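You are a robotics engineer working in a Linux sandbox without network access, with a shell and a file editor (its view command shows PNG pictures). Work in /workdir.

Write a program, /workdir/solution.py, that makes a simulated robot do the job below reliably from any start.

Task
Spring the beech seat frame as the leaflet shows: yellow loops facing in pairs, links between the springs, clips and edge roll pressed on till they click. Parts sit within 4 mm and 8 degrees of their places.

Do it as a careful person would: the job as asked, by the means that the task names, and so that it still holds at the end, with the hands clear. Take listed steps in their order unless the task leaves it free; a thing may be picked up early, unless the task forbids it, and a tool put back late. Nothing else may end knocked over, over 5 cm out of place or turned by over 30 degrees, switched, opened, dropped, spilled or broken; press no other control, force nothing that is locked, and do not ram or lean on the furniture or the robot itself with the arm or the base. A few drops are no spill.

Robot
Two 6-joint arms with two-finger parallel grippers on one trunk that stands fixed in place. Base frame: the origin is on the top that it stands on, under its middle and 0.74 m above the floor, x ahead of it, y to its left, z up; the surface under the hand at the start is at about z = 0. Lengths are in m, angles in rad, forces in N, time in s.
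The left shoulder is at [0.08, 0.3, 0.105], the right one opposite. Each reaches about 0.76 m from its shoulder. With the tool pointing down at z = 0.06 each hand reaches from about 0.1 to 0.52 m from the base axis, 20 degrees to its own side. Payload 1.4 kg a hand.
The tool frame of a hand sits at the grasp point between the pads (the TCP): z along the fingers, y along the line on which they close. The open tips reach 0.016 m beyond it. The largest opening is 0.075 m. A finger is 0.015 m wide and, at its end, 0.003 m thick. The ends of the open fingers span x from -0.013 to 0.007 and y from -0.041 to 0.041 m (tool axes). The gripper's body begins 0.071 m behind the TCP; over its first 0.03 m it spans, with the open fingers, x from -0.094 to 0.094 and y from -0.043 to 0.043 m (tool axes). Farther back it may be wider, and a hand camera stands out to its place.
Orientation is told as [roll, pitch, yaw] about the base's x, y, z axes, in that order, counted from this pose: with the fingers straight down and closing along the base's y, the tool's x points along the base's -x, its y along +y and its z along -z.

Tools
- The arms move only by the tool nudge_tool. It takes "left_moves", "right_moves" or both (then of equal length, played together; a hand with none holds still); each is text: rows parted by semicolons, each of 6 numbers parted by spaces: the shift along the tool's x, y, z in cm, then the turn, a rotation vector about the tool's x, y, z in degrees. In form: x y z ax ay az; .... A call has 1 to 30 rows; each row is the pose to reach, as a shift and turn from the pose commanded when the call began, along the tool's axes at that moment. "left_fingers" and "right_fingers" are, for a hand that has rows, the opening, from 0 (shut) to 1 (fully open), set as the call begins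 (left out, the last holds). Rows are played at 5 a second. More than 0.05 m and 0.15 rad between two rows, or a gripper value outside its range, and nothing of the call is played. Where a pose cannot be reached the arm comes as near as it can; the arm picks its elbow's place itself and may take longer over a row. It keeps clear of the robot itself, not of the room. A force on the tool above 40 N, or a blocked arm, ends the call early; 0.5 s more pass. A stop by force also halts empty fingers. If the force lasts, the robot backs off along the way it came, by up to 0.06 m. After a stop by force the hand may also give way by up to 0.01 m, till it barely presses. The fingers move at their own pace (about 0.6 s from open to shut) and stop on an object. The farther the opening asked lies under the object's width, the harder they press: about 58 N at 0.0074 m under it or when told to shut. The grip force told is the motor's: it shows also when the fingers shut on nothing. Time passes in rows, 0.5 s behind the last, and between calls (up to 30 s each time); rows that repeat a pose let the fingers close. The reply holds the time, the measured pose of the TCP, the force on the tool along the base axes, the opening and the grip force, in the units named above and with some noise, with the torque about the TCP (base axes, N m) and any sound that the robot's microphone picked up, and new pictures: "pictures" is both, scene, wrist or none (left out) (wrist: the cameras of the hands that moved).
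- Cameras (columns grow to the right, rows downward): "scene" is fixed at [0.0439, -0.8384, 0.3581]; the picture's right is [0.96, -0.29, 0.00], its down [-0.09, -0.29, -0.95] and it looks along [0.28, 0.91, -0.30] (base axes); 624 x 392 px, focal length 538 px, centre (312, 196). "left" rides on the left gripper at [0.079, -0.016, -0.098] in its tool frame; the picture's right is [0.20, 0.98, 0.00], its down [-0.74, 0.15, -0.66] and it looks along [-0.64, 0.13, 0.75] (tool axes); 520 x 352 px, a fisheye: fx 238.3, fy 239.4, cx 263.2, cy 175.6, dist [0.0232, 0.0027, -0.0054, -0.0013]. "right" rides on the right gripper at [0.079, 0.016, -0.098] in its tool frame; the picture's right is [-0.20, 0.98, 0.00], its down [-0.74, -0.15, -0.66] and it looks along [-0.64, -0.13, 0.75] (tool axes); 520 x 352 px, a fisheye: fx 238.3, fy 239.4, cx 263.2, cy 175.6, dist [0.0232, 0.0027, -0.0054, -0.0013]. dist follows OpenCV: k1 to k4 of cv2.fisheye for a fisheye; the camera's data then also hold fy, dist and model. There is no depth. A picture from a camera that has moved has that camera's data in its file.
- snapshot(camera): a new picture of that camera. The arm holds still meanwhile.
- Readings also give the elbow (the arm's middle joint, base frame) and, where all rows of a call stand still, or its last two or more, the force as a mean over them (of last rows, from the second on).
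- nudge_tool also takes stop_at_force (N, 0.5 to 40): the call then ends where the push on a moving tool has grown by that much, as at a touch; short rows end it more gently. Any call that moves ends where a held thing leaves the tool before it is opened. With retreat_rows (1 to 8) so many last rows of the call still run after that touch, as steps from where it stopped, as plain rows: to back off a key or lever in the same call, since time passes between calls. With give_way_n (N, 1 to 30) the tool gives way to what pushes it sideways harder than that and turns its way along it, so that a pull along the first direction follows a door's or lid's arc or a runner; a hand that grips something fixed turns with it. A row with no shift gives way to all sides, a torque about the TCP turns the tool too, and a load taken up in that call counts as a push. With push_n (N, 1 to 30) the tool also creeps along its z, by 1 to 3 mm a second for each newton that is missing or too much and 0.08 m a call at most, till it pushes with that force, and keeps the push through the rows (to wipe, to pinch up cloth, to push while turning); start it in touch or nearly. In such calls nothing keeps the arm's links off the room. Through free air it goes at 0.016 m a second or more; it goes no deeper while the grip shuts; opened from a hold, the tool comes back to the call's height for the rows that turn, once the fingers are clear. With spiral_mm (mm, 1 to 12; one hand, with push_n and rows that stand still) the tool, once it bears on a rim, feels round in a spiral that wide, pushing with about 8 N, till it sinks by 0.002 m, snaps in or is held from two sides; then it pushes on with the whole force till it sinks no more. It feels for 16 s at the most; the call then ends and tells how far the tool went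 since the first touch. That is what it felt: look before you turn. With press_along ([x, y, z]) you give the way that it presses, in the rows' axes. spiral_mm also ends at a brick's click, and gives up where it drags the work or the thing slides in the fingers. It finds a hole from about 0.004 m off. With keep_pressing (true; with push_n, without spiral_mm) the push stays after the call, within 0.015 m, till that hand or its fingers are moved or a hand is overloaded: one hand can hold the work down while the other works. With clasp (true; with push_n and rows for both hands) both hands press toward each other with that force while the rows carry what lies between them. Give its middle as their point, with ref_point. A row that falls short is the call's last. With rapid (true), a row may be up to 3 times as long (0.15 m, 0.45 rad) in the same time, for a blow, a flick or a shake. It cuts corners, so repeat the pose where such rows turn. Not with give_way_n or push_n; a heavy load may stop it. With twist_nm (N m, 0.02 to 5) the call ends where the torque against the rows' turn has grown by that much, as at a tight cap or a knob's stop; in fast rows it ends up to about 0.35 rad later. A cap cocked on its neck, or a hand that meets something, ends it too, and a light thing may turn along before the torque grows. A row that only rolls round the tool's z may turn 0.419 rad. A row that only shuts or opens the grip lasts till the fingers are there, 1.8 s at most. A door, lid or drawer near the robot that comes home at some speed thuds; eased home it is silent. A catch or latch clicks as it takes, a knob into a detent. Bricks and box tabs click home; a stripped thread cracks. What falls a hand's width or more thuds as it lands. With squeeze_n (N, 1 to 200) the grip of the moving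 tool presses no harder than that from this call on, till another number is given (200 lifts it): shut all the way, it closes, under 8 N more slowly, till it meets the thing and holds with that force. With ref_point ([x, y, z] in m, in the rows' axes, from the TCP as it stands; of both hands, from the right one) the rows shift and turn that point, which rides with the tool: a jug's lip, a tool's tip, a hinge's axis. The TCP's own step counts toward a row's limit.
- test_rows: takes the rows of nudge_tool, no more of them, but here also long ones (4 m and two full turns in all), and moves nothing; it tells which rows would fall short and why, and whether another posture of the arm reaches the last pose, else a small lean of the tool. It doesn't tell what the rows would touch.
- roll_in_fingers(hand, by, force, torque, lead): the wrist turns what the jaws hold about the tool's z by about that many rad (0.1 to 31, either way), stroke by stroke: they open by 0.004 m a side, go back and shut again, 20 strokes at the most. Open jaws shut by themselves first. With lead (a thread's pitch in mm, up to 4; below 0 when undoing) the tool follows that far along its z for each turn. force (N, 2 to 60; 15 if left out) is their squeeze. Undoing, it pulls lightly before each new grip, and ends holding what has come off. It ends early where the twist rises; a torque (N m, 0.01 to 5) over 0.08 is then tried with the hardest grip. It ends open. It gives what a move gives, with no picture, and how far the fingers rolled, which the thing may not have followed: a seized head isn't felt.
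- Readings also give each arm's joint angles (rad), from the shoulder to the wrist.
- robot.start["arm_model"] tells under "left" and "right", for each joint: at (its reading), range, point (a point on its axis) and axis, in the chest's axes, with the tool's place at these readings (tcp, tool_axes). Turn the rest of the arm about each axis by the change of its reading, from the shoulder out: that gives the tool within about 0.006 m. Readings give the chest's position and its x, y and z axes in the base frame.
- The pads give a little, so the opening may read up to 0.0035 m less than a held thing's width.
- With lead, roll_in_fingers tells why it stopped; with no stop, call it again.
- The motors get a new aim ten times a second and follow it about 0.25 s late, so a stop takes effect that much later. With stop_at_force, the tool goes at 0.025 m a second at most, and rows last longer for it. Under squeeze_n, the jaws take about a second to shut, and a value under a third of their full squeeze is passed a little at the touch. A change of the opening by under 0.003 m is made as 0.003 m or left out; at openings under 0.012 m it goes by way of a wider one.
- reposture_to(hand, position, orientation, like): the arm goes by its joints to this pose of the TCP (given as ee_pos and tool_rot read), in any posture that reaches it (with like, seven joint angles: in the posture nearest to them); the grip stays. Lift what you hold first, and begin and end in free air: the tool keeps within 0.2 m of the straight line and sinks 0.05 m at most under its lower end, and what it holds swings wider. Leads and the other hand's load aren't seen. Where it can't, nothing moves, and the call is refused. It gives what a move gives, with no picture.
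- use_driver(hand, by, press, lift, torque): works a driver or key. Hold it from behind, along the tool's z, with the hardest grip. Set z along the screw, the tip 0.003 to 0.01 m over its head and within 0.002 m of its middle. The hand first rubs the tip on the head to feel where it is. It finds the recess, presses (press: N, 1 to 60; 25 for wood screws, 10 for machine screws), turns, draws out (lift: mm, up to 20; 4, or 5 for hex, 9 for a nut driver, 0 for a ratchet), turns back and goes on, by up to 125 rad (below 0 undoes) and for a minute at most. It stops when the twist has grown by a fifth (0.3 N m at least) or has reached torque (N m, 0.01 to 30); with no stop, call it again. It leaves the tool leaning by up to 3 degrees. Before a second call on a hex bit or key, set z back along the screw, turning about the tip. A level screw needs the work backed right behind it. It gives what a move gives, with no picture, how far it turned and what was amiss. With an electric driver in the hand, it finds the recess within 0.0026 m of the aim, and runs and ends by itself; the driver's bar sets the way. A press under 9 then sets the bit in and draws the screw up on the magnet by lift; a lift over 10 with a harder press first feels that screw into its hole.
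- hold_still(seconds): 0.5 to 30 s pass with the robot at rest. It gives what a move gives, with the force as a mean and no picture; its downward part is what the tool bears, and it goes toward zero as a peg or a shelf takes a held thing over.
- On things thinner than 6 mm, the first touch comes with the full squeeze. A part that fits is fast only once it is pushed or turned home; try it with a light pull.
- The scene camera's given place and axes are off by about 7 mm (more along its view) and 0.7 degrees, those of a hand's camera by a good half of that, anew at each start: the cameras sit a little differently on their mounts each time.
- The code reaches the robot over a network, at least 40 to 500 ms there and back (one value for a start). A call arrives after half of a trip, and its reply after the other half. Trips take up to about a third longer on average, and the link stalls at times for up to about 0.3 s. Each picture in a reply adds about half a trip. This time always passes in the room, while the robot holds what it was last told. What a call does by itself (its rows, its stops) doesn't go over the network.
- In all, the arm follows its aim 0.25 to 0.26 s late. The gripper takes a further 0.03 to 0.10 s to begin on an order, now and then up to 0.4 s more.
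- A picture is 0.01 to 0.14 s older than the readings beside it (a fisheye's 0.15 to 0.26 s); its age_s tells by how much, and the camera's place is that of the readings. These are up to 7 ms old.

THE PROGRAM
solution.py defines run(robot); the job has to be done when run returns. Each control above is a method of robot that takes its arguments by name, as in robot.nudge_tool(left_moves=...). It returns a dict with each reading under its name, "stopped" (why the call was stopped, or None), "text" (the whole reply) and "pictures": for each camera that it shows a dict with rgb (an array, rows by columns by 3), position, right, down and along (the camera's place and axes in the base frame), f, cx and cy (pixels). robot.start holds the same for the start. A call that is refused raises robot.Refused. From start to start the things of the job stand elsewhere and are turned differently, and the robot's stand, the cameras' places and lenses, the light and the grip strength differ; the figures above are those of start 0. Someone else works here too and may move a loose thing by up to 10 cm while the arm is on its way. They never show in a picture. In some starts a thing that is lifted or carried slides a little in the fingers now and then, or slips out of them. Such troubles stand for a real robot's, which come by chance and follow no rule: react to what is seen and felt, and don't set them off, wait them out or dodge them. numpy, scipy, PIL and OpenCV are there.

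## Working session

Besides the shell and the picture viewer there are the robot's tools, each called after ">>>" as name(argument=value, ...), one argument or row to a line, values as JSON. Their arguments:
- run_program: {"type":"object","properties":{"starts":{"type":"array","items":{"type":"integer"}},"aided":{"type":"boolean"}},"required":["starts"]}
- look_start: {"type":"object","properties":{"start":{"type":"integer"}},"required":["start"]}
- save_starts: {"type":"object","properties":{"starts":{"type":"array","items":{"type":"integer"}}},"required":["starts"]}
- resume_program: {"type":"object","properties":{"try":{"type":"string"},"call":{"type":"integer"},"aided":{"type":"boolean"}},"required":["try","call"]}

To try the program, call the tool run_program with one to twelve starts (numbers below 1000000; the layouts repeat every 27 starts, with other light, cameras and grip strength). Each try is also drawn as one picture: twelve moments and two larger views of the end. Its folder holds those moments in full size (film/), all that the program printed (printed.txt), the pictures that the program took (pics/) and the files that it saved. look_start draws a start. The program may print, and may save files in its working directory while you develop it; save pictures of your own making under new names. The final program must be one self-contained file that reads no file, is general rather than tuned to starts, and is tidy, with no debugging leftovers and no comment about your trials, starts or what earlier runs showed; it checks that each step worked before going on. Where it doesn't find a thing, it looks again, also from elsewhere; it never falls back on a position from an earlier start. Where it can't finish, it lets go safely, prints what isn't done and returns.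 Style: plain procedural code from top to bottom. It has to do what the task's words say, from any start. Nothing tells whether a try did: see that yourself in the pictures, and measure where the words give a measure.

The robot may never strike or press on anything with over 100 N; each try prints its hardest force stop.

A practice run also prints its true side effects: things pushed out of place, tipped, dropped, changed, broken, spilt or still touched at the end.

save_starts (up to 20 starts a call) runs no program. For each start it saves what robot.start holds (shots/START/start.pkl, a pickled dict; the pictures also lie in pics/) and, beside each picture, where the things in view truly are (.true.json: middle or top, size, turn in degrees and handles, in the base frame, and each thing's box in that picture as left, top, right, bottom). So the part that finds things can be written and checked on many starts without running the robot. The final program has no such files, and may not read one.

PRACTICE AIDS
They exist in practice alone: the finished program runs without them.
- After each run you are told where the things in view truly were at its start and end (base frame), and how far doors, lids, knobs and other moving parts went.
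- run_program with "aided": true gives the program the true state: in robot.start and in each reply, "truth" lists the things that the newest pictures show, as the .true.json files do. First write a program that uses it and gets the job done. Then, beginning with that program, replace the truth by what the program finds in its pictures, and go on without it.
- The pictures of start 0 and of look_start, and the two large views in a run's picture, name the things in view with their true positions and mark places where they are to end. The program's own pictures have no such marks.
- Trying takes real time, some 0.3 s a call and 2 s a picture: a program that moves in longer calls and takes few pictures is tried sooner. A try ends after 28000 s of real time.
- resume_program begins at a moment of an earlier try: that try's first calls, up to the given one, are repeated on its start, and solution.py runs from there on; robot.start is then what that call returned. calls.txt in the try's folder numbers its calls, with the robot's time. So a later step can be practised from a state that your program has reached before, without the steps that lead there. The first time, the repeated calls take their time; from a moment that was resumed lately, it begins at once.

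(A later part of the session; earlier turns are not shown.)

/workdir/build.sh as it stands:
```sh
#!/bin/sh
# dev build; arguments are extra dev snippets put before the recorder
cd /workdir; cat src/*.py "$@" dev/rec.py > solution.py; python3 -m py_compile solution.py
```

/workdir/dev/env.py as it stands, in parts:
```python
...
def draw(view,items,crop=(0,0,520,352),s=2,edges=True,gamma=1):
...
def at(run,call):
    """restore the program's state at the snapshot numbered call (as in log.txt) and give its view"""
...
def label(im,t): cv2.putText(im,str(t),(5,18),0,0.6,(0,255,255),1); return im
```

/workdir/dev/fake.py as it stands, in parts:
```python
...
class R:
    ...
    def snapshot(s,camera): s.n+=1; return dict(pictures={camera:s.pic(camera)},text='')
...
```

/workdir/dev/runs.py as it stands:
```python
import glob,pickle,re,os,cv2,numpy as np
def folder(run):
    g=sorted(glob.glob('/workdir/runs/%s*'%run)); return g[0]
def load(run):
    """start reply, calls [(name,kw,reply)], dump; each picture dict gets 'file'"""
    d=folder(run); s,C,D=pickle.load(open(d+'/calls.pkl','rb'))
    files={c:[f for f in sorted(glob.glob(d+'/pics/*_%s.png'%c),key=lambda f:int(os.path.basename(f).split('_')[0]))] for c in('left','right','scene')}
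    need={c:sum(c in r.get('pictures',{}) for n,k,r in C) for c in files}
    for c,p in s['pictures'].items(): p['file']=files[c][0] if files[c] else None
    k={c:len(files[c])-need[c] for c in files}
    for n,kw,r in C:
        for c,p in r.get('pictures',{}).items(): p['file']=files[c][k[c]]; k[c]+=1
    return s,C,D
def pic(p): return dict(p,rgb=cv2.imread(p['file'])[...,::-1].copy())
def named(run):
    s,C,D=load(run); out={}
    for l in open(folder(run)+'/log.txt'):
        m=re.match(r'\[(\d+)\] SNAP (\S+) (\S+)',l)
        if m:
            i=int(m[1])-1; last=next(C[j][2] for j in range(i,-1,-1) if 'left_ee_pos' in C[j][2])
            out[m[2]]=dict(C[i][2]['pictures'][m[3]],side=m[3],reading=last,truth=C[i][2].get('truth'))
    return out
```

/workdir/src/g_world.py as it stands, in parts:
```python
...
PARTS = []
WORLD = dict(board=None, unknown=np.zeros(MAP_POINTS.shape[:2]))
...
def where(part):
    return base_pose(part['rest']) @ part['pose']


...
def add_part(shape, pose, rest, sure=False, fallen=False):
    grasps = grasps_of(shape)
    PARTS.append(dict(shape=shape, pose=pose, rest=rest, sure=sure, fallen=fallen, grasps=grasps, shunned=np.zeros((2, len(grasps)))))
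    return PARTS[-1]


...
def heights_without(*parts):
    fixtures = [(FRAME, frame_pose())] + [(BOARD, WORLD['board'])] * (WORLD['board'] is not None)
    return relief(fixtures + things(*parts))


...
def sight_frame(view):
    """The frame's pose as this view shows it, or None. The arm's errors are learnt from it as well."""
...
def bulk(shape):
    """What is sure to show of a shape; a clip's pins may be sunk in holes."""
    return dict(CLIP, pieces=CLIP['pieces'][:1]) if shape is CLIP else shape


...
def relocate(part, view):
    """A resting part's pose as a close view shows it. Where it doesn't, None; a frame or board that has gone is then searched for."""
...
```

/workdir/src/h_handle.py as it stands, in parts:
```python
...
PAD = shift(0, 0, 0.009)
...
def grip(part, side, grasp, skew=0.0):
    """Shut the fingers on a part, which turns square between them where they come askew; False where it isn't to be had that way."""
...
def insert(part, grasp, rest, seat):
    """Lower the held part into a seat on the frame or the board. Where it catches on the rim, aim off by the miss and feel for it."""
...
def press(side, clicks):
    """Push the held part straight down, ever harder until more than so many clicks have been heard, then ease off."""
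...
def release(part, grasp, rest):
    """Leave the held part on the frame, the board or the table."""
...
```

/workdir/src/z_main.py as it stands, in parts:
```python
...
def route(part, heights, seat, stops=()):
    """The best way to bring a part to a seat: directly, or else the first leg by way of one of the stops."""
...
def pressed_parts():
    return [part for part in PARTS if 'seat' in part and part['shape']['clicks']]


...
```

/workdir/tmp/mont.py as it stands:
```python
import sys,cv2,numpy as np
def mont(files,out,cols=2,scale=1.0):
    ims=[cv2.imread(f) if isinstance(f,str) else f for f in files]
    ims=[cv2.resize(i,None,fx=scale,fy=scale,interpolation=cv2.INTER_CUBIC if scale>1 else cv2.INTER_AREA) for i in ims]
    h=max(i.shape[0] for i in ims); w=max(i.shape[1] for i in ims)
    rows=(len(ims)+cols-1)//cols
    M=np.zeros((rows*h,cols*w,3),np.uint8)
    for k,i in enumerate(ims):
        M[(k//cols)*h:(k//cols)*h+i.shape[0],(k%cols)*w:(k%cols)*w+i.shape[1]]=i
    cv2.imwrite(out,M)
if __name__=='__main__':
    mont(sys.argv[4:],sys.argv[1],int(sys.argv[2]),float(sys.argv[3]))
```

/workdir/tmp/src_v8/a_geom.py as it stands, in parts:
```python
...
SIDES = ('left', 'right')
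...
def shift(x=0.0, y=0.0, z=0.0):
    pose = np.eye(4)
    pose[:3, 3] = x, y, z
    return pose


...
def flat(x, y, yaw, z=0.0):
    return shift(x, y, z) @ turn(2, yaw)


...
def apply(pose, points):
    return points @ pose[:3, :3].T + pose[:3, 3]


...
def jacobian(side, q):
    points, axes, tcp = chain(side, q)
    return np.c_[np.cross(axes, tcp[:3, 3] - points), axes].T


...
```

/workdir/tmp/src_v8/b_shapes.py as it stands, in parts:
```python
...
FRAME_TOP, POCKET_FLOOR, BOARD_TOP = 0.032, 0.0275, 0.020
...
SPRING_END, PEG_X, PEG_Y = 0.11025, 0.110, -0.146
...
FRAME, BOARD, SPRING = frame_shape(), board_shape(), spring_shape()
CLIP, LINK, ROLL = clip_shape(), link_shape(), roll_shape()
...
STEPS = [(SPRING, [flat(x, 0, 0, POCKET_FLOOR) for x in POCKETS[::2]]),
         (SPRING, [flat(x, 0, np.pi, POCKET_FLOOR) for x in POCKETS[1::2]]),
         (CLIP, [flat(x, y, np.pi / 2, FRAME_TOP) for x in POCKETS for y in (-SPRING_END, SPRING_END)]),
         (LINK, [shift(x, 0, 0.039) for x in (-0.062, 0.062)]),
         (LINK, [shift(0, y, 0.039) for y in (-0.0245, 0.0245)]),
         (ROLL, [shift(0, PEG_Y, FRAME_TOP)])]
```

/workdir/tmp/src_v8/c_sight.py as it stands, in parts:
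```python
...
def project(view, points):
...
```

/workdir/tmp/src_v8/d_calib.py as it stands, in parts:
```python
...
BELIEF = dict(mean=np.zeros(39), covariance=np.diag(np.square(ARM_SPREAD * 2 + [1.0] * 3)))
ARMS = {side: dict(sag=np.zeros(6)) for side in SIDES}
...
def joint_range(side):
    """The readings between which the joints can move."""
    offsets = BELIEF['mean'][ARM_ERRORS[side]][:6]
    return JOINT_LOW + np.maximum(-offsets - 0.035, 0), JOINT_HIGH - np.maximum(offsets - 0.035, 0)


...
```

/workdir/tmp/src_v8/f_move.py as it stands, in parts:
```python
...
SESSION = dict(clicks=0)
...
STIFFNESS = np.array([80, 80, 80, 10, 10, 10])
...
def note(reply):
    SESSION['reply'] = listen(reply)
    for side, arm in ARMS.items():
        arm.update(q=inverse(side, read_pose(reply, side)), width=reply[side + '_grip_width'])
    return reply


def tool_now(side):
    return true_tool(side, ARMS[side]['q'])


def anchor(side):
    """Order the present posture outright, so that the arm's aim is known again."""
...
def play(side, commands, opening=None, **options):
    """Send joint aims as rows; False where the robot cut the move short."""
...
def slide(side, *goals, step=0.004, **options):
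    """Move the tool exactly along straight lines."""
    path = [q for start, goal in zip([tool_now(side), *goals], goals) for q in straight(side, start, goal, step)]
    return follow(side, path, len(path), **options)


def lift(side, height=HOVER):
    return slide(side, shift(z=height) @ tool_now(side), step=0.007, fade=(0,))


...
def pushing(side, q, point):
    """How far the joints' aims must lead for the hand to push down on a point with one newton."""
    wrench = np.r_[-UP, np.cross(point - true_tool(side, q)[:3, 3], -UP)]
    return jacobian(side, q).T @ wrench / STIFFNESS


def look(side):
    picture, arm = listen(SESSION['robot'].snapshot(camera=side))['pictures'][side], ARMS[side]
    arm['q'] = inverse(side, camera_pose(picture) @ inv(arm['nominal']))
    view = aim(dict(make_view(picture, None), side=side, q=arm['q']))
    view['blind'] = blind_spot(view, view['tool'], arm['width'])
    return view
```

```bash
cd /workdir && python3 - <<'E'
exec(open('/workdir/dev/env.py').read())
s,C,D=runs.load('033_start76')
for i in list(range(181,187))+[199,200,201]:
    n,k,r=C[i-1]; print(i,r['time'],np.round(r['right_joint angles'],3),r['right_force'],r['right_torque'],r['right_grip_width'],r['right_ee_pos'])
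for i in list(range(217,222))+list(range(228,236)):
    n,k,r=C[i-1]; print(i,r['time'],np.round(r['left_joint angles'],3),r['left_force'],r['left_torque'],r['left_grip_width'],r['left_ee_pos'],r.get('heard'))
at('033_start76',180); print(BELIEF['mean'][18:24]*1e3, joint_range('right'))
print(s['arm_model']['right'])
E
grep -l "pop" runs/*/log.txt
```

```text
181 482.3 [ 1.17  0.76  0.    1.01  0.96  1.48 -0.29] [3.2, 7.0, 1.4] [-0.04, 0.0, 0.0] 0.0307 [0.2562, 0.1717, 0.0655]
182 484.6 [ 1.17  0.78  0.    1.02  0.97  1.48 -0.29] [-1.7, -2.7, 19.2] [0.12, 0.14, 0.04] 0.0307 [0.2535, 0.1691, 0.0589]
183 485.9 [ 1.18  0.77  0.    1.01  0.96  1.48 -0.29] [-2.5, -7.8, 1.0] [0.0, 0.11, 0.02] 0.0307 [0.2547, 0.1718, 0.063]
184 487.9 [ 1.17  0.77  0.    1.01  0.96  1.49 -0.29] [0.0, 0.8, 0.9] [-0.04, -0.05, 0.0] 0.0408 [0.2576, 0.1718, 0.0647]
185 489.0 [ 1.17  0.77  0.    1.03  0.95  1.49 -0.29] [0.8, -0.4, 0.8] [0.05, 0.06, 0.01] 0.0408 [0.2567, 0.1705, 0.0612]
186 491.3 [ 1.17  0.91  0.    0.45  1.38  1.49 -0.3 ] [-1.7, -5.7, -2.6] [0.07, -0.02, 0.01] 0.0408 [0.2594, 0.1717, 0.1413]
199 524.5 [0.73 0.81 0.   0.98 1.   1.91 0.77] [4.5, 5.3, 6.1] [-0.13, 0.15, -0.11] 0.0149 [0.4615, 0.028, 0.0591]
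200 526.1 [0.74 0.8  0.   0.98 1.   1.92 0.77] [0.8, 0.7, 0.7] [-0.03, -0.03, 0.01] 0.0248 [0.4621, 0.0283, 0.0602]
201 528.0 [0.74 0.77 0.   0.99 1.03 1.91 0.77] [-4.0, -4.8, -2.4] [0.09, -0.04, -0.06] 0.0248 [0.4528, 0.0243, 0.0707]
217 572.0 [ 0.31 -0.18  0.    2.25  1.01  1.31 -1.38] [-3.2, 0.7, 0.6] [-0.03, -0.03, 0.01] 0.0309 [0.2716, 0.2304, 0.0539] None
218 574.3 [ 0.31 -0.17  0.    2.26  1.01  1.31 -1.38] [-0.7, -1.9, 21.6] [0.03, -0.14, -0.09] 0.0309 [0.2706, 0.2312, 0.0505] snap
219 575.6 [ 0.31 -0.18  0.    2.25  1.01  1.31 -1.4 ] [-0.6, -0.3, 4.9] [0.04, -0.03, -0.25] 0.031 [0.2713, 0.2302, 0.0529] None
220 577.5 [ 0.31 -0.17  0.    2.25  1.01  1.3  -1.4 ] [0.2, -0.4, 1.4] [-0.02, 0.03, -0.08] 0.0409 [0.271, 0.2307, 0.0516] pop
221 579.5 [ 0.3  -0.19  0.    2.13  1.15  1.31 -1.4 ] [0.9, -0.9, 0.9] [0.05, 0.0, 0.04] 0.0409 [0.2756, 0.2305, 0.0874] None
228 595.1 [0.3  0.07 0.   2.06 1.06 1.57 0.18] [-0.1, -0.3, 0.7] [-0.03, -0.02, 0.0] 0.015 [0.27, 0.2255, 0.0514] None
229 597.4 [0.3  0.07 0.   2.07 1.05 1.57 0.18] [2.0, -1.9, 21.3] [0.04, 0.15, 0.05] 0.015 [0.2711, 0.2252, 0.05] None
230 598.9 [0.3  0.07 0.   2.07 1.04 1.57 0.18] [-0.9, -0.1, 26.4] [0.04, 0.13, 0.06] 0.015 [0.2713, 0.2257, 0.0495] None
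231 600.4 [0.3  0.07 0.   2.08 1.04 1.57 0.18] [1.2, -1.1, 29.6] [0.03, 0.13, 0.04] 0.015 [0.2692, 0.2263, 0.0468] None
232 602.0 [0.3  0.08 0.   2.08 1.04 1.57 0.18] [0.4, -0.7, 35.3] [0.06, 0.17, 0.07] 0.015 [0.269, 0.2265, 0.0458] None
233 603.3 [0.3  0.06 0.   2.07 1.05 1.57 0.18] [-1.6, 0.3, 5.2] [0.05, 0.03, -0.03] 0.015 [0.2704, 0.2256, 0.0509] None
234 605.6 [0.3  0.06 0.   2.07 1.05 1.57 0.18] [1.1, -0.6, 0.7] [-0.01, -0.05, 0.05] 0.025 [0.2702, 0.2254, 0.0513] None
235 607.7 [0.3  0.03 0.   1.96 1.19 1.57 0.19] [1.5, -0.4, -0.8] [0.02, -0.02, 0.02] 0.025 [0.2718, 0.225, 0.0856] None
[ -9.53  23.62 -18.59  60.98 -38.44  11.9 ] (array([-2.58, -1.54,  0.04, -1.54,  0.04, -2.06]), array([3.02, 2.06, 3.05, 1.51, 3.11, 2.06]))
{'at': [0.00873, 0.45396, 0.0, 1.28735, 1.41948, 1.56137, 0.0096], 'range': [[-2.58309, 3.01942], [-1.53589, 2.05949], [0.0, 0.0], [0.03491, 3.05433], [-1.53589, 1.53589], [0.03491, 3.10669], [-2.05949, 2.05949]], 'point': [[0.06, -0.3, -0.0409], [0.08, -0.2998, 0.0], [0.08, -0.2998, 0.0], [0.1958, -0.2988, 0.2373], [0.4474, -0.2966, 0.2549], [0.4854, -0.2963, 0.1801], [0.4453, -0.2963, 0.1456]], 'axis': [[0.0, 0.0, 1.0], [-0.0087, 1.0, 0.0], [0.0, 0.0, 0.0], [-0.0087, 1.0, 0.0], [-0.0087, 1.0, 0.0], [-0.9998, -0.0087, 0.0192], [-0.0193, 0.0093, -0.9998]], 'slides': [False, False, False, False, False, False, False], 'tcp': [0.3988, -0.295, 0.0155], 'tool_axes': [[-0.9998, 0.0008, 0.0193], [0.001, 1.0, 0.0093], [-0.0193, 0.0093, -0.9998]]}
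runs/023_start15/log.txt
runs/024_start13/log.txt
runs/024_start22/log.txt
runs/025_start22/log.txt
runs/033_start76/log.txt
```

```bash
cd /workdir && python3 - <<'E'
exec(open('/workdir/dev/env.py').read())
s,C,D=runs.load('033_start76')
for i in list(range(182,187))+[198,199,200,201,202]:
    n,k,r=C[i-1]; print(i,n,{a:(b if not isinstance(b,str) else ' | '.join(' '.join('%.2f'%float(x) for x in row.split()) for row in b.split(';'))[:330]) for a,b in k.items()})
print(C[183][2]['text'])
E
grep -c "out of reach" runs/02[5-9]*/log.txt runs/033*/log.txt | grep -v ":0" | sed 's/runs\///; s/\/log.txt//' | tr '\n' ' '
```

```text
182 nudge_tool {'right_moves': '0.81 0.18 0.62 -0.50 1.75 0.18 | 2.45 0.55 1.79 -1.49 5.24 0.54 | 4.11 0.94 2.84 -2.48 8.73 0.90 | 5.78 1.34 3.79 -3.48 12.22 1.25 | 7.47 1.75 4.64 -4.47 15.72 1.60 | 9.15 2.18 5.38 -5.45 19.21 1.94 | 9.15 2.18 5.38 -5.45 19.21 1.94 | 9.15 2.18 5.38 -5.45 19.21 1.94'}
183 nudge_tool {'right_moves': '-2.10 -0.37 -2.01 1.45 -5.38 -0.57 | -4.11 -0.69 -4.25 2.90 -10.76 -1.15 | -6.00 -0.95 -6.71 4.36 -16.13 -1.75'}
184 nudge_tool {'right_fingers': 0.5466666666666667, 'right_moves': '0.00 0.00 0.00 0.00 0.00 0.00 | 0.00 0.00 0.00 0.00 0.00 0.00 | 0.00 0.00 0.00 0.00 0.00 0.00 | 0.00 0.00 0.00 0.00 0.00 0.00 | 0.00 0.00 0.00 0.00 0.00 0.00'}
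185 nudge_tool {'right_moves': '-0.09 0.25 -0.04 0.40 1.29 0.36 | -0.86 -0.46 -2.09 -0.16 -1.60 -0.41 | -0.64 0.16 -1.32 0.40 1.29 0.36 | -1.40 -0.55 -3.39 -0.16 -1.60 -0.42 | -1.19 0.06 -2.60 0.41 1.29 0.36 | -1.44 -0.27 -3.31 0.11 -0.15 -0.02'}
186 nudge_tool {'right_moves': '-1.03 -0.20 -2.39 0.11 -0.15 -0.02 | -2.00 -0.36 -4.70 0.11 -0.14 -0.02 | -2.99 -0.53 -7.01 0.11 -0.14 -0.02 | -2.99 -0.53 -7.01 0.11 -0.14 -0.02'}
198 nudge_tool {'right_moves': '0.81 -0.33 0.62 0.97 1.47 -0.63 | 2.43 -1.05 1.77 2.92 4.43 -1.86 | 4.05 -1.81 2.82 4.88 7.39 -3.05 | 5.67 -2.61 3.77 6.86 10.36 -4.20 | 7.27 -3.46 4.61 8.84 13.34 -5.31 | 8.86 -4.35 5.35 10.84 16.33 -6.38 | 8.86 -4.35 5.35 10.84 16.33 -6.38 | 8.86 -4.35 5.35 10.84 16.33 -6.38'}
199 nudge_tool {'right_moves': '-2.04 0.84 -2.02 -3.25 -4.42 1.55 | -4.03 1.55 -4.25 -6.48 -8.83 3.18 | -5.96 2.11 -6.70 -9.69 -13.22 4.87'}
200 nudge_tool {'right_fingers': 0.33333333333333337, 'right_moves': '0.00 0.00 0.00 0.00 0.00 0.00 | 0.00 0.00 0.00 0.00 0.00 0.00 | 0.00 0.00 0.00 0.00 0.00 0.00 | 0.00 0.00 0.00 0.00 0.00 0.00 | 0.00 0.00 0.00 0.00 0.00 0.00'}
201 nudge_tool {'right_moves': '0.22 0.18 0.01 1.27 0.26 -0.17 | -1.17 -0.20 -1.71 -1.16 -0.20 0.08 | -0.46 0.21 -1.21 1.27 0.26 -0.17 | -1.85 -0.19 -2.93 -1.15 -0.20 0.08 | -1.15 0.23 -2.43 1.27 0.26 -0.18 | -1.68 0.04 -2.99 0.06 0.04 -0.04'}
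202 nudge_tool {'right_moves': '0.99 -0.48 -0.08 0.21 0.52 -0.24 | -0.01 -0.45 -1.88 0.21 0.52 -0.24 | -1.02 -0.41 -3.67 0.21 0.52 -0.24 | -1.02 -0.41 -3.67 0.21 0.52 -0.24'}
time: 487.9
left_ee_pos: [0.1817, 0.488, 0.1603]
left_tool_rot: [0.03, -0.017, 0.969]
left_force: [1.2, 0.5, 1.6]
left_mean force: [1.06, 1.07, 0.05]
left_torque: [0.05, -0.03, -0.02]
left_grip_width: 0.0409
left_grip_force: 0.0
left_joint angles: [-0.974, -0.024, 0.0, 1.707, 1.442, 1.6, -0.005]
left_elbow: [0.0679, 0.3111, 0.369]
right_ee_pos: [0.2576, 0.1718, 0.0647]
right_tool_rot: [-0.042, -0.41, 1.491]
right_force: [0.0, 0.8, 0.9]
right_mean force: [0.02, 0.16, 0.31]
right_torque: [-0.04, -0.05, 0.0]
right_grip_width: 0.0408
right_grip_force: 0.1
right_joint angles: [1.171, 0.77, 0.0, 1.011, 0.958, 1.485, -0.293]
right_elbow: [0.1391, -0.112, 0.295]
right hand out of reach, approached as far as the arm can: row 1 (row 1: the arm can't take that pose from this posture; short by 0.0 m and 0.052 rad)
right joints allow a turn about the tool's z of: [2.443, -1.745]
chest position: [-0.0, 0.0, 0.105]
chest axes: [[1.0, 0.0, 0.0], [0.0, 1.0, 0.0], [0.0, 0.0, 1.0]]
025_start26:1 025_start33:1 027_start57:1 027_start58:1 028_start43:1 028_start60:2 029_start49:3 029_start59:2 029_start62:1 029_start66:1 033_start70:1 033_start76:3 
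```

```bash
cd /workdir && for r in 023_start15 024_start13 024_start22 025_start22; do echo $r; grep -B4 -A3 "pop" runs/$r/log.txt | grep -v learn | sed -E 's/ +/ /g' | cut -c1-130; done; grep -h "out of reach" runs/02[5-9]*/log.txt runs/033*/log.txt | sed -E 's/.*hand out of reach, approached as far as the arm can//' | cut -c1-150 | sort | uniq -c | sort -rn | head -20
```

```text
023_start15
[196] ALIGN depth 6.2 [-0. -0.8 7.8 4. 4.9 2.8] [ 0.1 -2.1]
[197] TEXT ['stops so far: 1'] None
[198] TEXT ['heard: snap', 'stops so far: 1'] None
[198] PRESS 22 [1.67, 2.23, 19.52] z 45.7
[199] TEXT ['heard: pop', 'stops so far: 1'] None
[200] TEXT ['heard: snap', 'stops so far: 1'] None
[201] TEXT ['stops so far: 1'] None
[201] ===== clip right cost 0.7 True width 0.032 lean 5 at [0. 0.] [ 0.211 -0.318 -0.379] [-0.031 -0.1103]
024_start13
[334] ===== link right cost 6.6 False width 0.018 lean 35 at [-0. 0.] [ 0.607 -0.131 1.06 ] [-0.062 0. ] 
[337] track link 0.99 85 5
[339] GRIP link right off [-1.5 -0.5 -1.7 1.8 0.4 -0.2] width 0.0168
[340] swing 2
[341] TEXT ['heard: pop'] None
[342] held (0.86, 43, [0.8, 0.4, 0.6, 2.6, 0.7, 4.8]) (1.0, 47, [-0.5, -0.1, 3.3, 8.6, -17.7, 5.2])
[345] ===== link left cost 0.0 True width 0.018 lean -5 at [ 0. -0.] [0.152 0.142 0.144] [-0.062 0. ] 
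[345] swing tight [12. 14.7 17.2 11.7 14.3 16.6 5.3 11.1 13.7]
024_start22
[143] held (0.98, 40, [0.4, -0.0, 0.3, 0.1, 4.3, -0.1])
[143] ALIGN depth 7.1 [ 0. -0.5 6.9 -0.3 1.7 0.3] [0. 0.]
[145] TEXT ['heard: snap'] None
[145] PRESS 22 [1.32, 0.42, 19.82] z 48.9
[146] TEXT ['heard: pop'] None
[148] ===== clip right cost 1.3 True width 0.032 lean 20 at [-0. -0.] [ 0.223 -0.251 0.192] [-0.031 -0.1103] 
[154] track board 0.72 422 3
[154] relocate 0.55 31 [ 0.3 -0. -0.1 -0.1 -0. -0.4]
025_start22
[152] held (0.93, 41, [0.5, 0.1, 0.1, -1.1, 1.2, 1.3])
[152] ALIGN depth 6.7 [ 0.7 -1.3 7.3 0.8 -6. 0.6] [-1.4 0.6]
[154] TEXT ['heard: snap'] None
[154] PRESS 22 [0.2, -0.33, 20.17] z 49.0
[155] TEXT ['heard: pop'] None
[155] EASED [4.3, -0.4, 1.7] z 52.8
[156] TEXT ['heard: snap'] None
[157] ===== clip right cost 1.3 True width 0.032 lean 20 at [-0. -0.] [ 0.223 -0.251 0.192] [-0.031 -0.1103] 
      6 : row 1 (row 1: the arm can't take that pose from this posture; short by 0.0 m and 0.052 rad)"] None
      5 : row 1 (row 1: the arm can't take that pose from this posture; short by 0.0 m and 0.07 rad)"] None
      1 : row 7 (row 7: the arm would meet the robot's body; short by 0.008 m and 0.017 rad)"] None
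      1 : row 6 (row 6: the arm would meet the robot's body; short by 0.014 m and 0.052 rad)", 'heard: snap'] None
      1 : row 6 (row 6: the arm would meet the robot's body; short by 0.009 m and 0.035 rad)", 'heard: snap'] None
      1 : row 6 (row 6: the arm would meet the robot's body; short by 0.006 m and 0.017 rad)", 'heard: snap'] None
      1 : row 5 (row 5: the arm would meet the robot's body; short by 0.004 m and 0.017 rad)", 'heard: snap'] None
      1 : row 1 (row 1: the arm can't take that pose from this posture; short by 0.0 m and 0.07 rad)", 'stops so far: 1, the hardest at 40 N'] None
      1 : row 1 (row 1: the arm can't take that pose from this posture; short by 0.0 m and 0.052 rad)", 'stops so far: 1, the hardest at 40 N'] None
```

```bash
cd /workdir && grep -h -o "heard: [^']*" runs/*/log.txt | sort | uniq -c; grep -l AGAIN runs/*/log.txt; python3 - <<'E'
exec(open('/workdir/dev/env.py').read())
ims=[]
for c in (216,222,226,236):
    v=at('033_start76',c); F=sight_frame(v); P=F@flat(-.093,-SPRING_END,np.pi/2,FRAME_TOP); u=project(v,apply(P,np.array([0,0,.006]))).astype(int)
    cr=(u[0]-45,u[1]-40,u[0]+45,u[1]+40)
    a=draw(v,[],cr,4); b=draw(v,[(bulk(CLIP),P)],cr,4); ims.append(np.vstack([label(a,c),b]))
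cv2.imwrite('tmp/m.png',np.hstack(ims))
E
```

```text
      5 heard: pop
    833 heard: snap
      4 heard: thud
runs/022_start18/log.txt
runs/033_start76/log.txt
learn left chi 10.0 share 0.96 368
learn left chi 4.1 share 0.95 307
learn left chi 6.0 share 0.97 397
learn left chi 4.3 share 0.98 391
```

View /workdir/tmp/m.png

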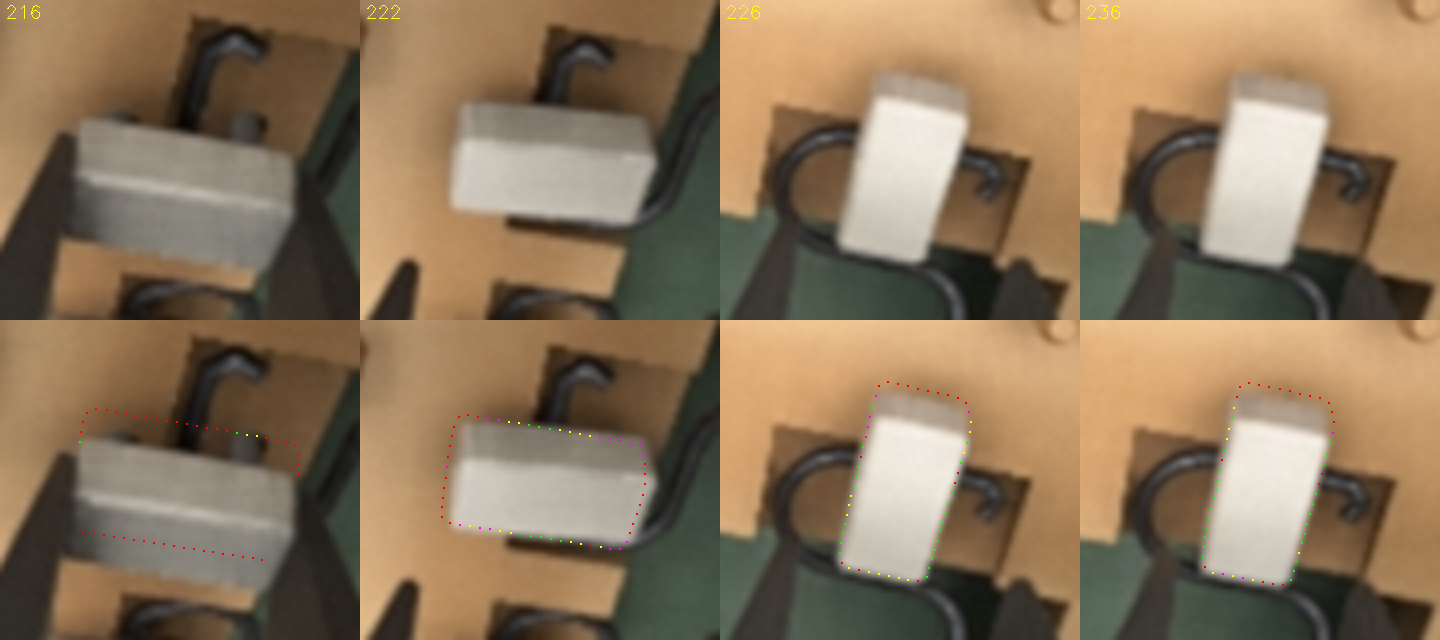

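```bash
cd /workdir && cat > dev/pulltest.py <<'E'

def run(robot):
    SESSION['robot'] = robot
    note(robot.start)
    side = 'left'
    anchor(side)
    arm = ARMS[side]
    q0, start = arm['q'].copy(), arm['command']
    lead = pushing(side, arm['q'], (tool_now(side) @ PAD)[:3, 3])
    def step(f):
        play(side, start + np.outer([f] * 3, lead))
        r = SESSION['reply']
        print(f, r['left_mean force'], r['left_ee_pos'], r['left_grip_width'], r.get('heard'), r['stopped'])
    for f in (0, -3, -5, -7, -9, -12, -15, -18, -22):
        step(f)
        if SESSION['reply']['left_ee_pos'][2] > 0.064:
            break
    robot.snapshot(camera='scene'); robot.snapshot(camera='left')
    for f in (-5, 0, 5, 10, 15, 20, 25, 0):
        step(f)
E
./build.sh dev/pulltest.py
```

```text
(no output)
```

>>> resume_program(
  try="033_start76",
  call=233,
)

```text
start 76: the program ran to its end; ended at 626 s after 19 calls; force stops 1, the hardest at 40 N; side effects: wsprung clip0 is still touched; picture: runs/034_start76/film.png
truly, at the start (base frame, m): beech seat frame middle [0.359, 0.123, 0.022], turned -96.0 degrees; zigzag spring middle [0.178, 0.459, 0.01], turned 12.0 degrees; zigzag spring middle [0.331, 0.478, 0.01], turned -14.0 degrees; zigzag spring middle [0.428, 0.507, 0.01], turned -3.0 degrees; zigzag spring middle [0.505, 0.491, 0.01], turned 4.0 degrees; spring link middle [0.407, -0.148, 0.01], turned -25.0 degrees; spring link middle [0.392, -0.285, 0.01], turned -91.0 degrees; spring link middle [0.556, -0.185, 0.01], turned -60.0 degrees; spring link middle [0.483, -0.295, 0.01], turned -110.0 degrees; spring clip middle [0.213, -0.16, 0.019], turned -79.0 degrees; spring clip middle [0.222, -0.205, 0.019], turned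 -79.0 degrees; spring clip middle [0.231, -0.25, 0.019], turned -79.0 degrees; spring clip middle [0.24, -0.295, 0.019], turned -79.0 degrees; spring clip middle [0.267, -0.149, 0.019], turned -79.0 degrees; spring clip middle [0.276, -0.194, 0.019], turned -79.0 degrees; spring clip middle [0.286, -0.239, 0.019], turned -79.0 degrees
truly, at the end (base frame, m): beech seat frame middle [0.359, 0.123, 0.022], turned -96.0 degrees; zigzag spring middle [0.379, 0.214, 0.038], turned -96.0 degrees; zigzag spring middle [0.36, 0.028, 0.038], turned 84.0 degrees; zigzag spring middle [0.366, 0.092, 0.038], turned -96.0 degrees; zigzag spring middle [0.372, 0.152, 0.038], turned 84.0 degrees; spring link middle [0.407, -0.148, 0.01], turned -25.0 degrees; spring link middle [0.392, -0.285, 0.01], turned -91.0 degrees; spring link middle [0.556, -0.185, 0.01], turned -60.0 degrees; spring link middle [0.483, -0.295, 0.01], turned -110.0 degrees; spring clip middle [0.268, 0.226, 0.043], turned -95.0 degrees; spring clip middle [0.482, 0.142, 0.031], turned -96.0 degrees; spring clip middle [0.263, 0.164, 0.031], turned -96.0 degrees; spring clip middle [0.239, -0.294, 0.019], turned -79.0 degrees; spring clip middle [0.488, 0.203, 0.031], turned -96.0 degrees; spring clip middle [0.476, 0.08, 0.031], turned -96.0 degrees; spring clip middle [0.47, 0.018, 0.031], turned -96.0 degrees
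0 [0.33, -0.04, 0.29] [0.2702, 0.2252, 0.0514] 0.015 None None
-3 [2.46, -0.75, -1.7] [0.2696, 0.2254, 0.0516] 0.015 None None
-5 [-1.89, 0.6, -3.22] [0.2693, 0.2254, 0.0541] 0.0149 None None
-7 [-2.21, 0.89, -4.44] [0.2692, 0.2253, 0.0544] 0.0149 None None
-9 [-0.77, 0.79, -4.95] [0.2692, 0.2252, 0.0554] 0.0149 None None
-12 [0.26, 0.23, -2.56] [0.2687, 0.2254, 0.0609] 0.0149 None None
-15 [0.93, -0.15, -2.58] [0.2684, 0.2252, 0.0634] 0.0149 None None
-18 [1.24, 0.1, -2.53] [0.2618, 0.2274, 0.0683] 0.0149 None None
-5 [2.23, -0.11, 7.47] [0.2677, 0.2256, 0.0642] 0.0149 None None
0 [0.72, -0.31, 11.18] [0.268, 0.2261, 0.0639] 0.0149 None None
5 [1.38, -0.63, 15.96] [0.2681, 0.226, 0.0637] 0.0149 None None
10 [-0.77, 0.02, 19.7] [0.2681, 0.2261, 0.0633] 0.0149 None None
15 [0.31, 0.52, 24.32] [0.2682, 0.2259, 0.063] 0.0149 None None
20 [0.17, -0.2, 27.36] [0.268, 0.2265, 0.061] 0.0149 None None
25 [1.04, 0.21, 29.26] [0.2688, 0.2267, 0.0575] 0.015 None None
0 [0.51, 0.72, 7.78] [0.2701, 0.2251, 0.0615] 0.015 None None
```

```bash
cd /workdir; cat > dev/pulltest.py <<'E'

def run(robot):
    SESSION['robot'] = robot
    note(robot.start)
    side = 'left'
    anchor(side)
    arm = ARMS[side]
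    q0, start, T = arm['q'].copy(), arm['command'], tool_now(side)
    lead = pushing(side, arm['q'], (tool_now(side) @ PAD)[:3, 3])
    def show(tag):
        r = SESSION['reply']
        print(tag, r.get('left_mean force'), r['left_ee_pos'], r['left_tool_rot'][2], r.get('heard'), r['stopped'])
    def step(f, extra=0):
        play(side, start + np.outer([f] * 3, lead) + extra); show(f)
    J = jacobian(side, q0)
    step(10); step(20)
    for name, w in (('x', (5, 0, 0, 0, 0, 0)), ('y', (0, 5, 0, 0, 0, 0)), ('yaw', (0, 0, 0, 0, 0, .25))):
        for sign in (1, -1):
            print(name, sign, end=' '); step(20, sign * J.T @ np.array(w) / STIFFNESS)
    step(0)
    for h in (0.005, 0.008):
        slide(side, shift(z=h) @ T, step=0.003); show('up %g' % h)
        slide(side, T, step=0.003); show('down')
        step(10); step(22); step(29); step(0)
        if SESSION['clicks'] > 0: break
    for f in (-5, -9, -12):
        step(f)
    step(0)
E
./build.sh dev/pulltest.py
```

```text
(no output)
```

>>> resume_program(
  try="033_start76",
  call=233,
)

```text
start 76: the program ran to its end; ended at 643 s after 26 calls; force stops 0; side effects: wsprung clip0 is still touched; picture: runs/035_start76/film.png
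truly, at the start (base frame, m): beech seat frame middle [0.359, 0.123, 0.022], turned -96.0 degrees; zigzag spring middle [0.178, 0.459, 0.01], turned 12.0 degrees; zigzag spring middle [0.331, 0.478, 0.01], turned -14.0 degrees; zigzag spring middle [0.428, 0.507, 0.01], turned -3.0 degrees; zigzag spring middle [0.505, 0.491, 0.01], turned 4.0 degrees; spring link middle [0.407, -0.148, 0.01], turned -25.0 degrees; spring link middle [0.392, -0.285, 0.01], turned -91.0 degrees; spring link middle [0.556, -0.185, 0.01], turned -60.0 degrees; spring link middle [0.483, -0.295, 0.01], turned -110.0 degrees; spring clip middle [0.213, -0.16, 0.019], turned -79.0 degrees; spring clip middle [0.222, -0.205, 0.019], turned -79.0 degrees; spring clip middle [0.231, -0.25, 0.019], turned -79.0 degrees; spring clip middle [0.24, -0.295, 0.019], turned -79.0 degrees; spring clip middle [0.267, -0.149, 0.019], turned -79.0 degrees; spring clip middle [0.276, -0.194, 0.019], turned -79.0 degrees; spring clip middle [0.286, -0.239, 0.019], turned -79.0 degrees
truly, at the end (base frame, m): beech seat frame middle [0.359, 0.123, 0.022], turned -96.0 degrees; zigzag spring middle [0.379, 0.214, 0.038], turned -96.0 degrees; zigzag spring middle [0.36, 0.028, 0.038], turned 84.0 degrees; zigzag spring middle [0.366, 0.092, 0.038], turned -96.0 degrees; zigzag spring middle [0.372, 0.152, 0.038], turned 84.0 degrees; spring link middle [0.407, -0.148, 0.01], turned -25.0 degrees; spring link middle [0.392, -0.285, 0.01], turned -91.0 degrees; spring link middle [0.556, -0.185, 0.01], turned -60.0 degrees; spring link middle [0.483, -0.295, 0.01], turned -110.0 degrees; spring clip middle [0.269, 0.225, 0.034], turned -95.0 degrees; spring clip middle [0.482, 0.142, 0.031], turned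 -96.0 degrees; spring clip middle [0.263, 0.164, 0.031], turned -96.0 degrees; spring clip middle [0.239, -0.294, 0.019], turned -79.0 degrees; spring clip middle [0.488, 0.203, 0.031], turned -96.0 degrees; spring clip middle [0.476, 0.08, 0.031], turned -96.0 degrees; spring clip middle [0.47, 0.018, 0.031], turned -96.0 degrees
10 [-0.61, -0.34, 9.26] [0.271, 0.2255, 0.0505] -0.119 None None
20 [-0.4, -0.33, 17.89] [0.2714, 0.2259, 0.0498] -0.119 None None
x 1 20 [-4.27, 0.11, 17.98] [0.2724, 0.2261, 0.0498] -0.118 None None
x -1 20 [5.43, -0.71, 18.19] [0.2689, 0.2249, 0.0504] -0.124 None None
y 1 20 [-0.26, -4.1, 19.05] [0.2713, 0.2269, 0.0499] -0.119 None None
y -1 20 [-1.45, 4.47, 18.15] [0.2707, 0.2232, 0.05] -0.122 None None
yaw 1 20 [0.76, 0.52, 18.25] [0.2712, 0.2252, 0.0499] -0.11 None None
yaw -1 20 [-0.85, -0.07, 17.75] [0.271, 0.225, 0.0498] -0.125 None None
0 [1.36, 0.09, 0.76] [0.2704, 0.225, 0.0512] -0.124 None None
up 0.005 None [0.2695, 0.2253, 0.0542] -0.124 None None
down None [0.2705, 0.2256, 0.0538] -0.126 None None
10 [-1.83, -1.09, 9.93] [0.2709, 0.2259, 0.0522] -0.122 None None
22 [-0.51, -0.74, 20.91] [0.2714, 0.2259, 0.0496] -0.122 None None
29 [-0.23, -0.9, 27.16] [0.2715, 0.2261, 0.0492] -0.122 None None
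0 [1.68, -0.55, 0.73] [0.2702, 0.2258, 0.0512] -0.124 None None
up 0.008 None [0.2695, 0.2255, 0.0542] -0.126 None None
down None [0.2703, 0.2253, 0.0536] -0.122 None None
10 [-1.57, -0.68, 9.58] [0.2709, 0.2259, 0.0523] -0.119 None None
22 [-0.84, -0.24, 20.97] [0.2711, 0.2261, 0.0494] -0.119 None None
29 [0.28, 0.11, 27.09] [0.271, 0.226, 0.0489] -0.119 None None
0 [0.04, 0.33, -0.2] [0.2698, 0.2249, 0.051] -0.122 None None
-5 [0.59, 0.52, -2.33] [0.2693, 0.2253, 0.0519] -0.122 None None
-9 [-0.17, -0.01, -5.3] [0.2694, 0.2257, 0.0549] -0.119 None None
-12 [0.82, -0.16, -3.18] [0.2692, 0.2256, 0.0596] -0.119 None None
0 [1.12, 0.32, 2.83] [0.2703, 0.2251, 0.0547] -0.12 None None
```

```bash
cd /workdir && cat > dev/restore.py <<'E'

def restore(robot, name, call):
    import pickle
    s, C, D = pickle.load(open('/workdir/runs/%s/calls.pkl' % name, 'rb'))
    i, (B, A, P, b) = [x for x in D['views'] if x[0] <= call][-1]
    SH = {S['name']: S for S in (SPRING, CLIP, LINK, ROLL)}
    BELIEF.update(B); WORLD.update(board=b, unknown=D['unknown'])
    seats = [x for _, ss in STEPS for x in ss]
    for p in P:
        part = add_part(SH[p['shape']], p['pose'], p['rest'], p['sure'], p['fallen'])
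        for k in ('seat', 'bound'):
            if k in p: part[k] = next(x for x in seats if np.allclose(x, p[k], atol=1e-3))
        if 'gripped' in p: part['gripped'] = p['gripped']
    for h in SIDES: ARMS[h].update(A[h])
    SESSION['robot'] = robot
    note(robot.start)
    SESSION['clicks'] = len(pressed_parts())
    for h in SIDES: anchor(h)
E
cat > dev/pulltest.py <<'E'

def run(robot):
    restore(robot, '033_start76', 236)
    part = next(p for p in PARTS if p['shape'] is CLIP and p['rest'] == 'frame' and 'seat' not in p)
    seat = part['bound']
    for k in range(2):
        way = route(part, heights_without(part), seat)
        side, grasp = way['side'], way['grasp']
        print('grip', grip(part, side, grasp))
        lift(side)
        if k == 0:
            lift(side, 0.02)
        print('z', where(part)[2, 3], SESSION['clicks'])
        print('insert', insert(part, grasp, *way['place']))
        n = SESSION['clicks']
        press(side, n)
        release(part, grasp, 'frame')
        print('clicks', n, SESSION['clicks'])
        relocate(part, look(side))
E
./build.sh dev/restore.py dev/pulltest.py
```

```text
(no output)
```

>>> resume_program(
  try="033_start76",
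  call=235,
)

```text
start 76: the program ran to its end; ended at 682 s after 37 calls; force stops 0; side effects: none; picture: runs/036_start76/film.png
truly, at the start (base frame, m): beech seat frame middle [0.359, 0.123, 0.022], turned -96.0 degrees; zigzag spring middle [0.178, 0.459, 0.01], turned 12.0 degrees; zigzag spring middle [0.331, 0.478, 0.01], turned -14.0 degrees; zigzag spring middle [0.428, 0.507, 0.01], turned -3.0 degrees; zigzag spring middle [0.505, 0.491, 0.01], turned 4.0 degrees; spring link middle [0.407, -0.148, 0.01], turned -25.0 degrees; spring link middle [0.392, -0.285, 0.01], turned -91.0 degrees; spring link middle [0.556, -0.185, 0.01], turned -60.0 degrees; spring link middle [0.483, -0.295, 0.01], turned -110.0 degrees; spring clip middle [0.213, -0.16, 0.019], turned -79.0 degrees; spring clip middle [0.222, -0.205, 0.019], turned -79.0 degrees; spring clip middle [0.231, -0.25, 0.019], turned -79.0 degrees; spring clip middle [0.24, -0.295, 0.019], turned -79.0 degrees; spring clip middle [0.267, -0.149, 0.019], turned -79.0 degrees; spring clip middle [0.276, -0.194, 0.019], turned -79.0 degrees; spring clip middle [0.286, -0.239, 0.019], turned -79.0 degrees
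truly, at the end (base frame, m): beech seat frame middle [0.359, 0.123, 0.022], turned -96.0 degrees; zigzag spring middle [0.379, 0.214, 0.038], turned -96.0 degrees; zigzag spring middle [0.36, 0.028, 0.038], turned 84.0 degrees; zigzag spring middle [0.366, 0.092, 0.038], turned -96.0 degrees; zigzag spring middle [0.372, 0.152, 0.038], turned 84.0 degrees; spring link middle [0.407, -0.148, 0.01], turned -25.0 degrees; spring link middle [0.392, -0.285, 0.01], turned -91.0 degrees; spring link middle [0.556, -0.185, 0.01], turned -60.0 degrees; spring link middle [0.483, -0.295, 0.01], turned -110.0 degrees; spring clip middle [0.269, 0.225, 0.031], turned -96.0 degrees; spring clip middle [0.482, 0.142, 0.031], turned -96.0 degrees; spring clip middle [0.263, 0.164, 0.031], turned -96.0 degrees; spring clip middle [0.239, -0.294, 0.019], turned -79.0 degrees; spring clip middle [0.488, 0.203, 0.031], turned -96.0 degrees; spring clip middle [0.476, 0.08, 0.031], turned -96.0 degrees; spring clip middle [0.47, 0.018, 0.031], turned -96.0 degrees
grip True
z 0.0841003556207626 5
insert True
clicks 5 6
grip True
z 0.06378560096523243 5
insert True
clicks 5 6
```

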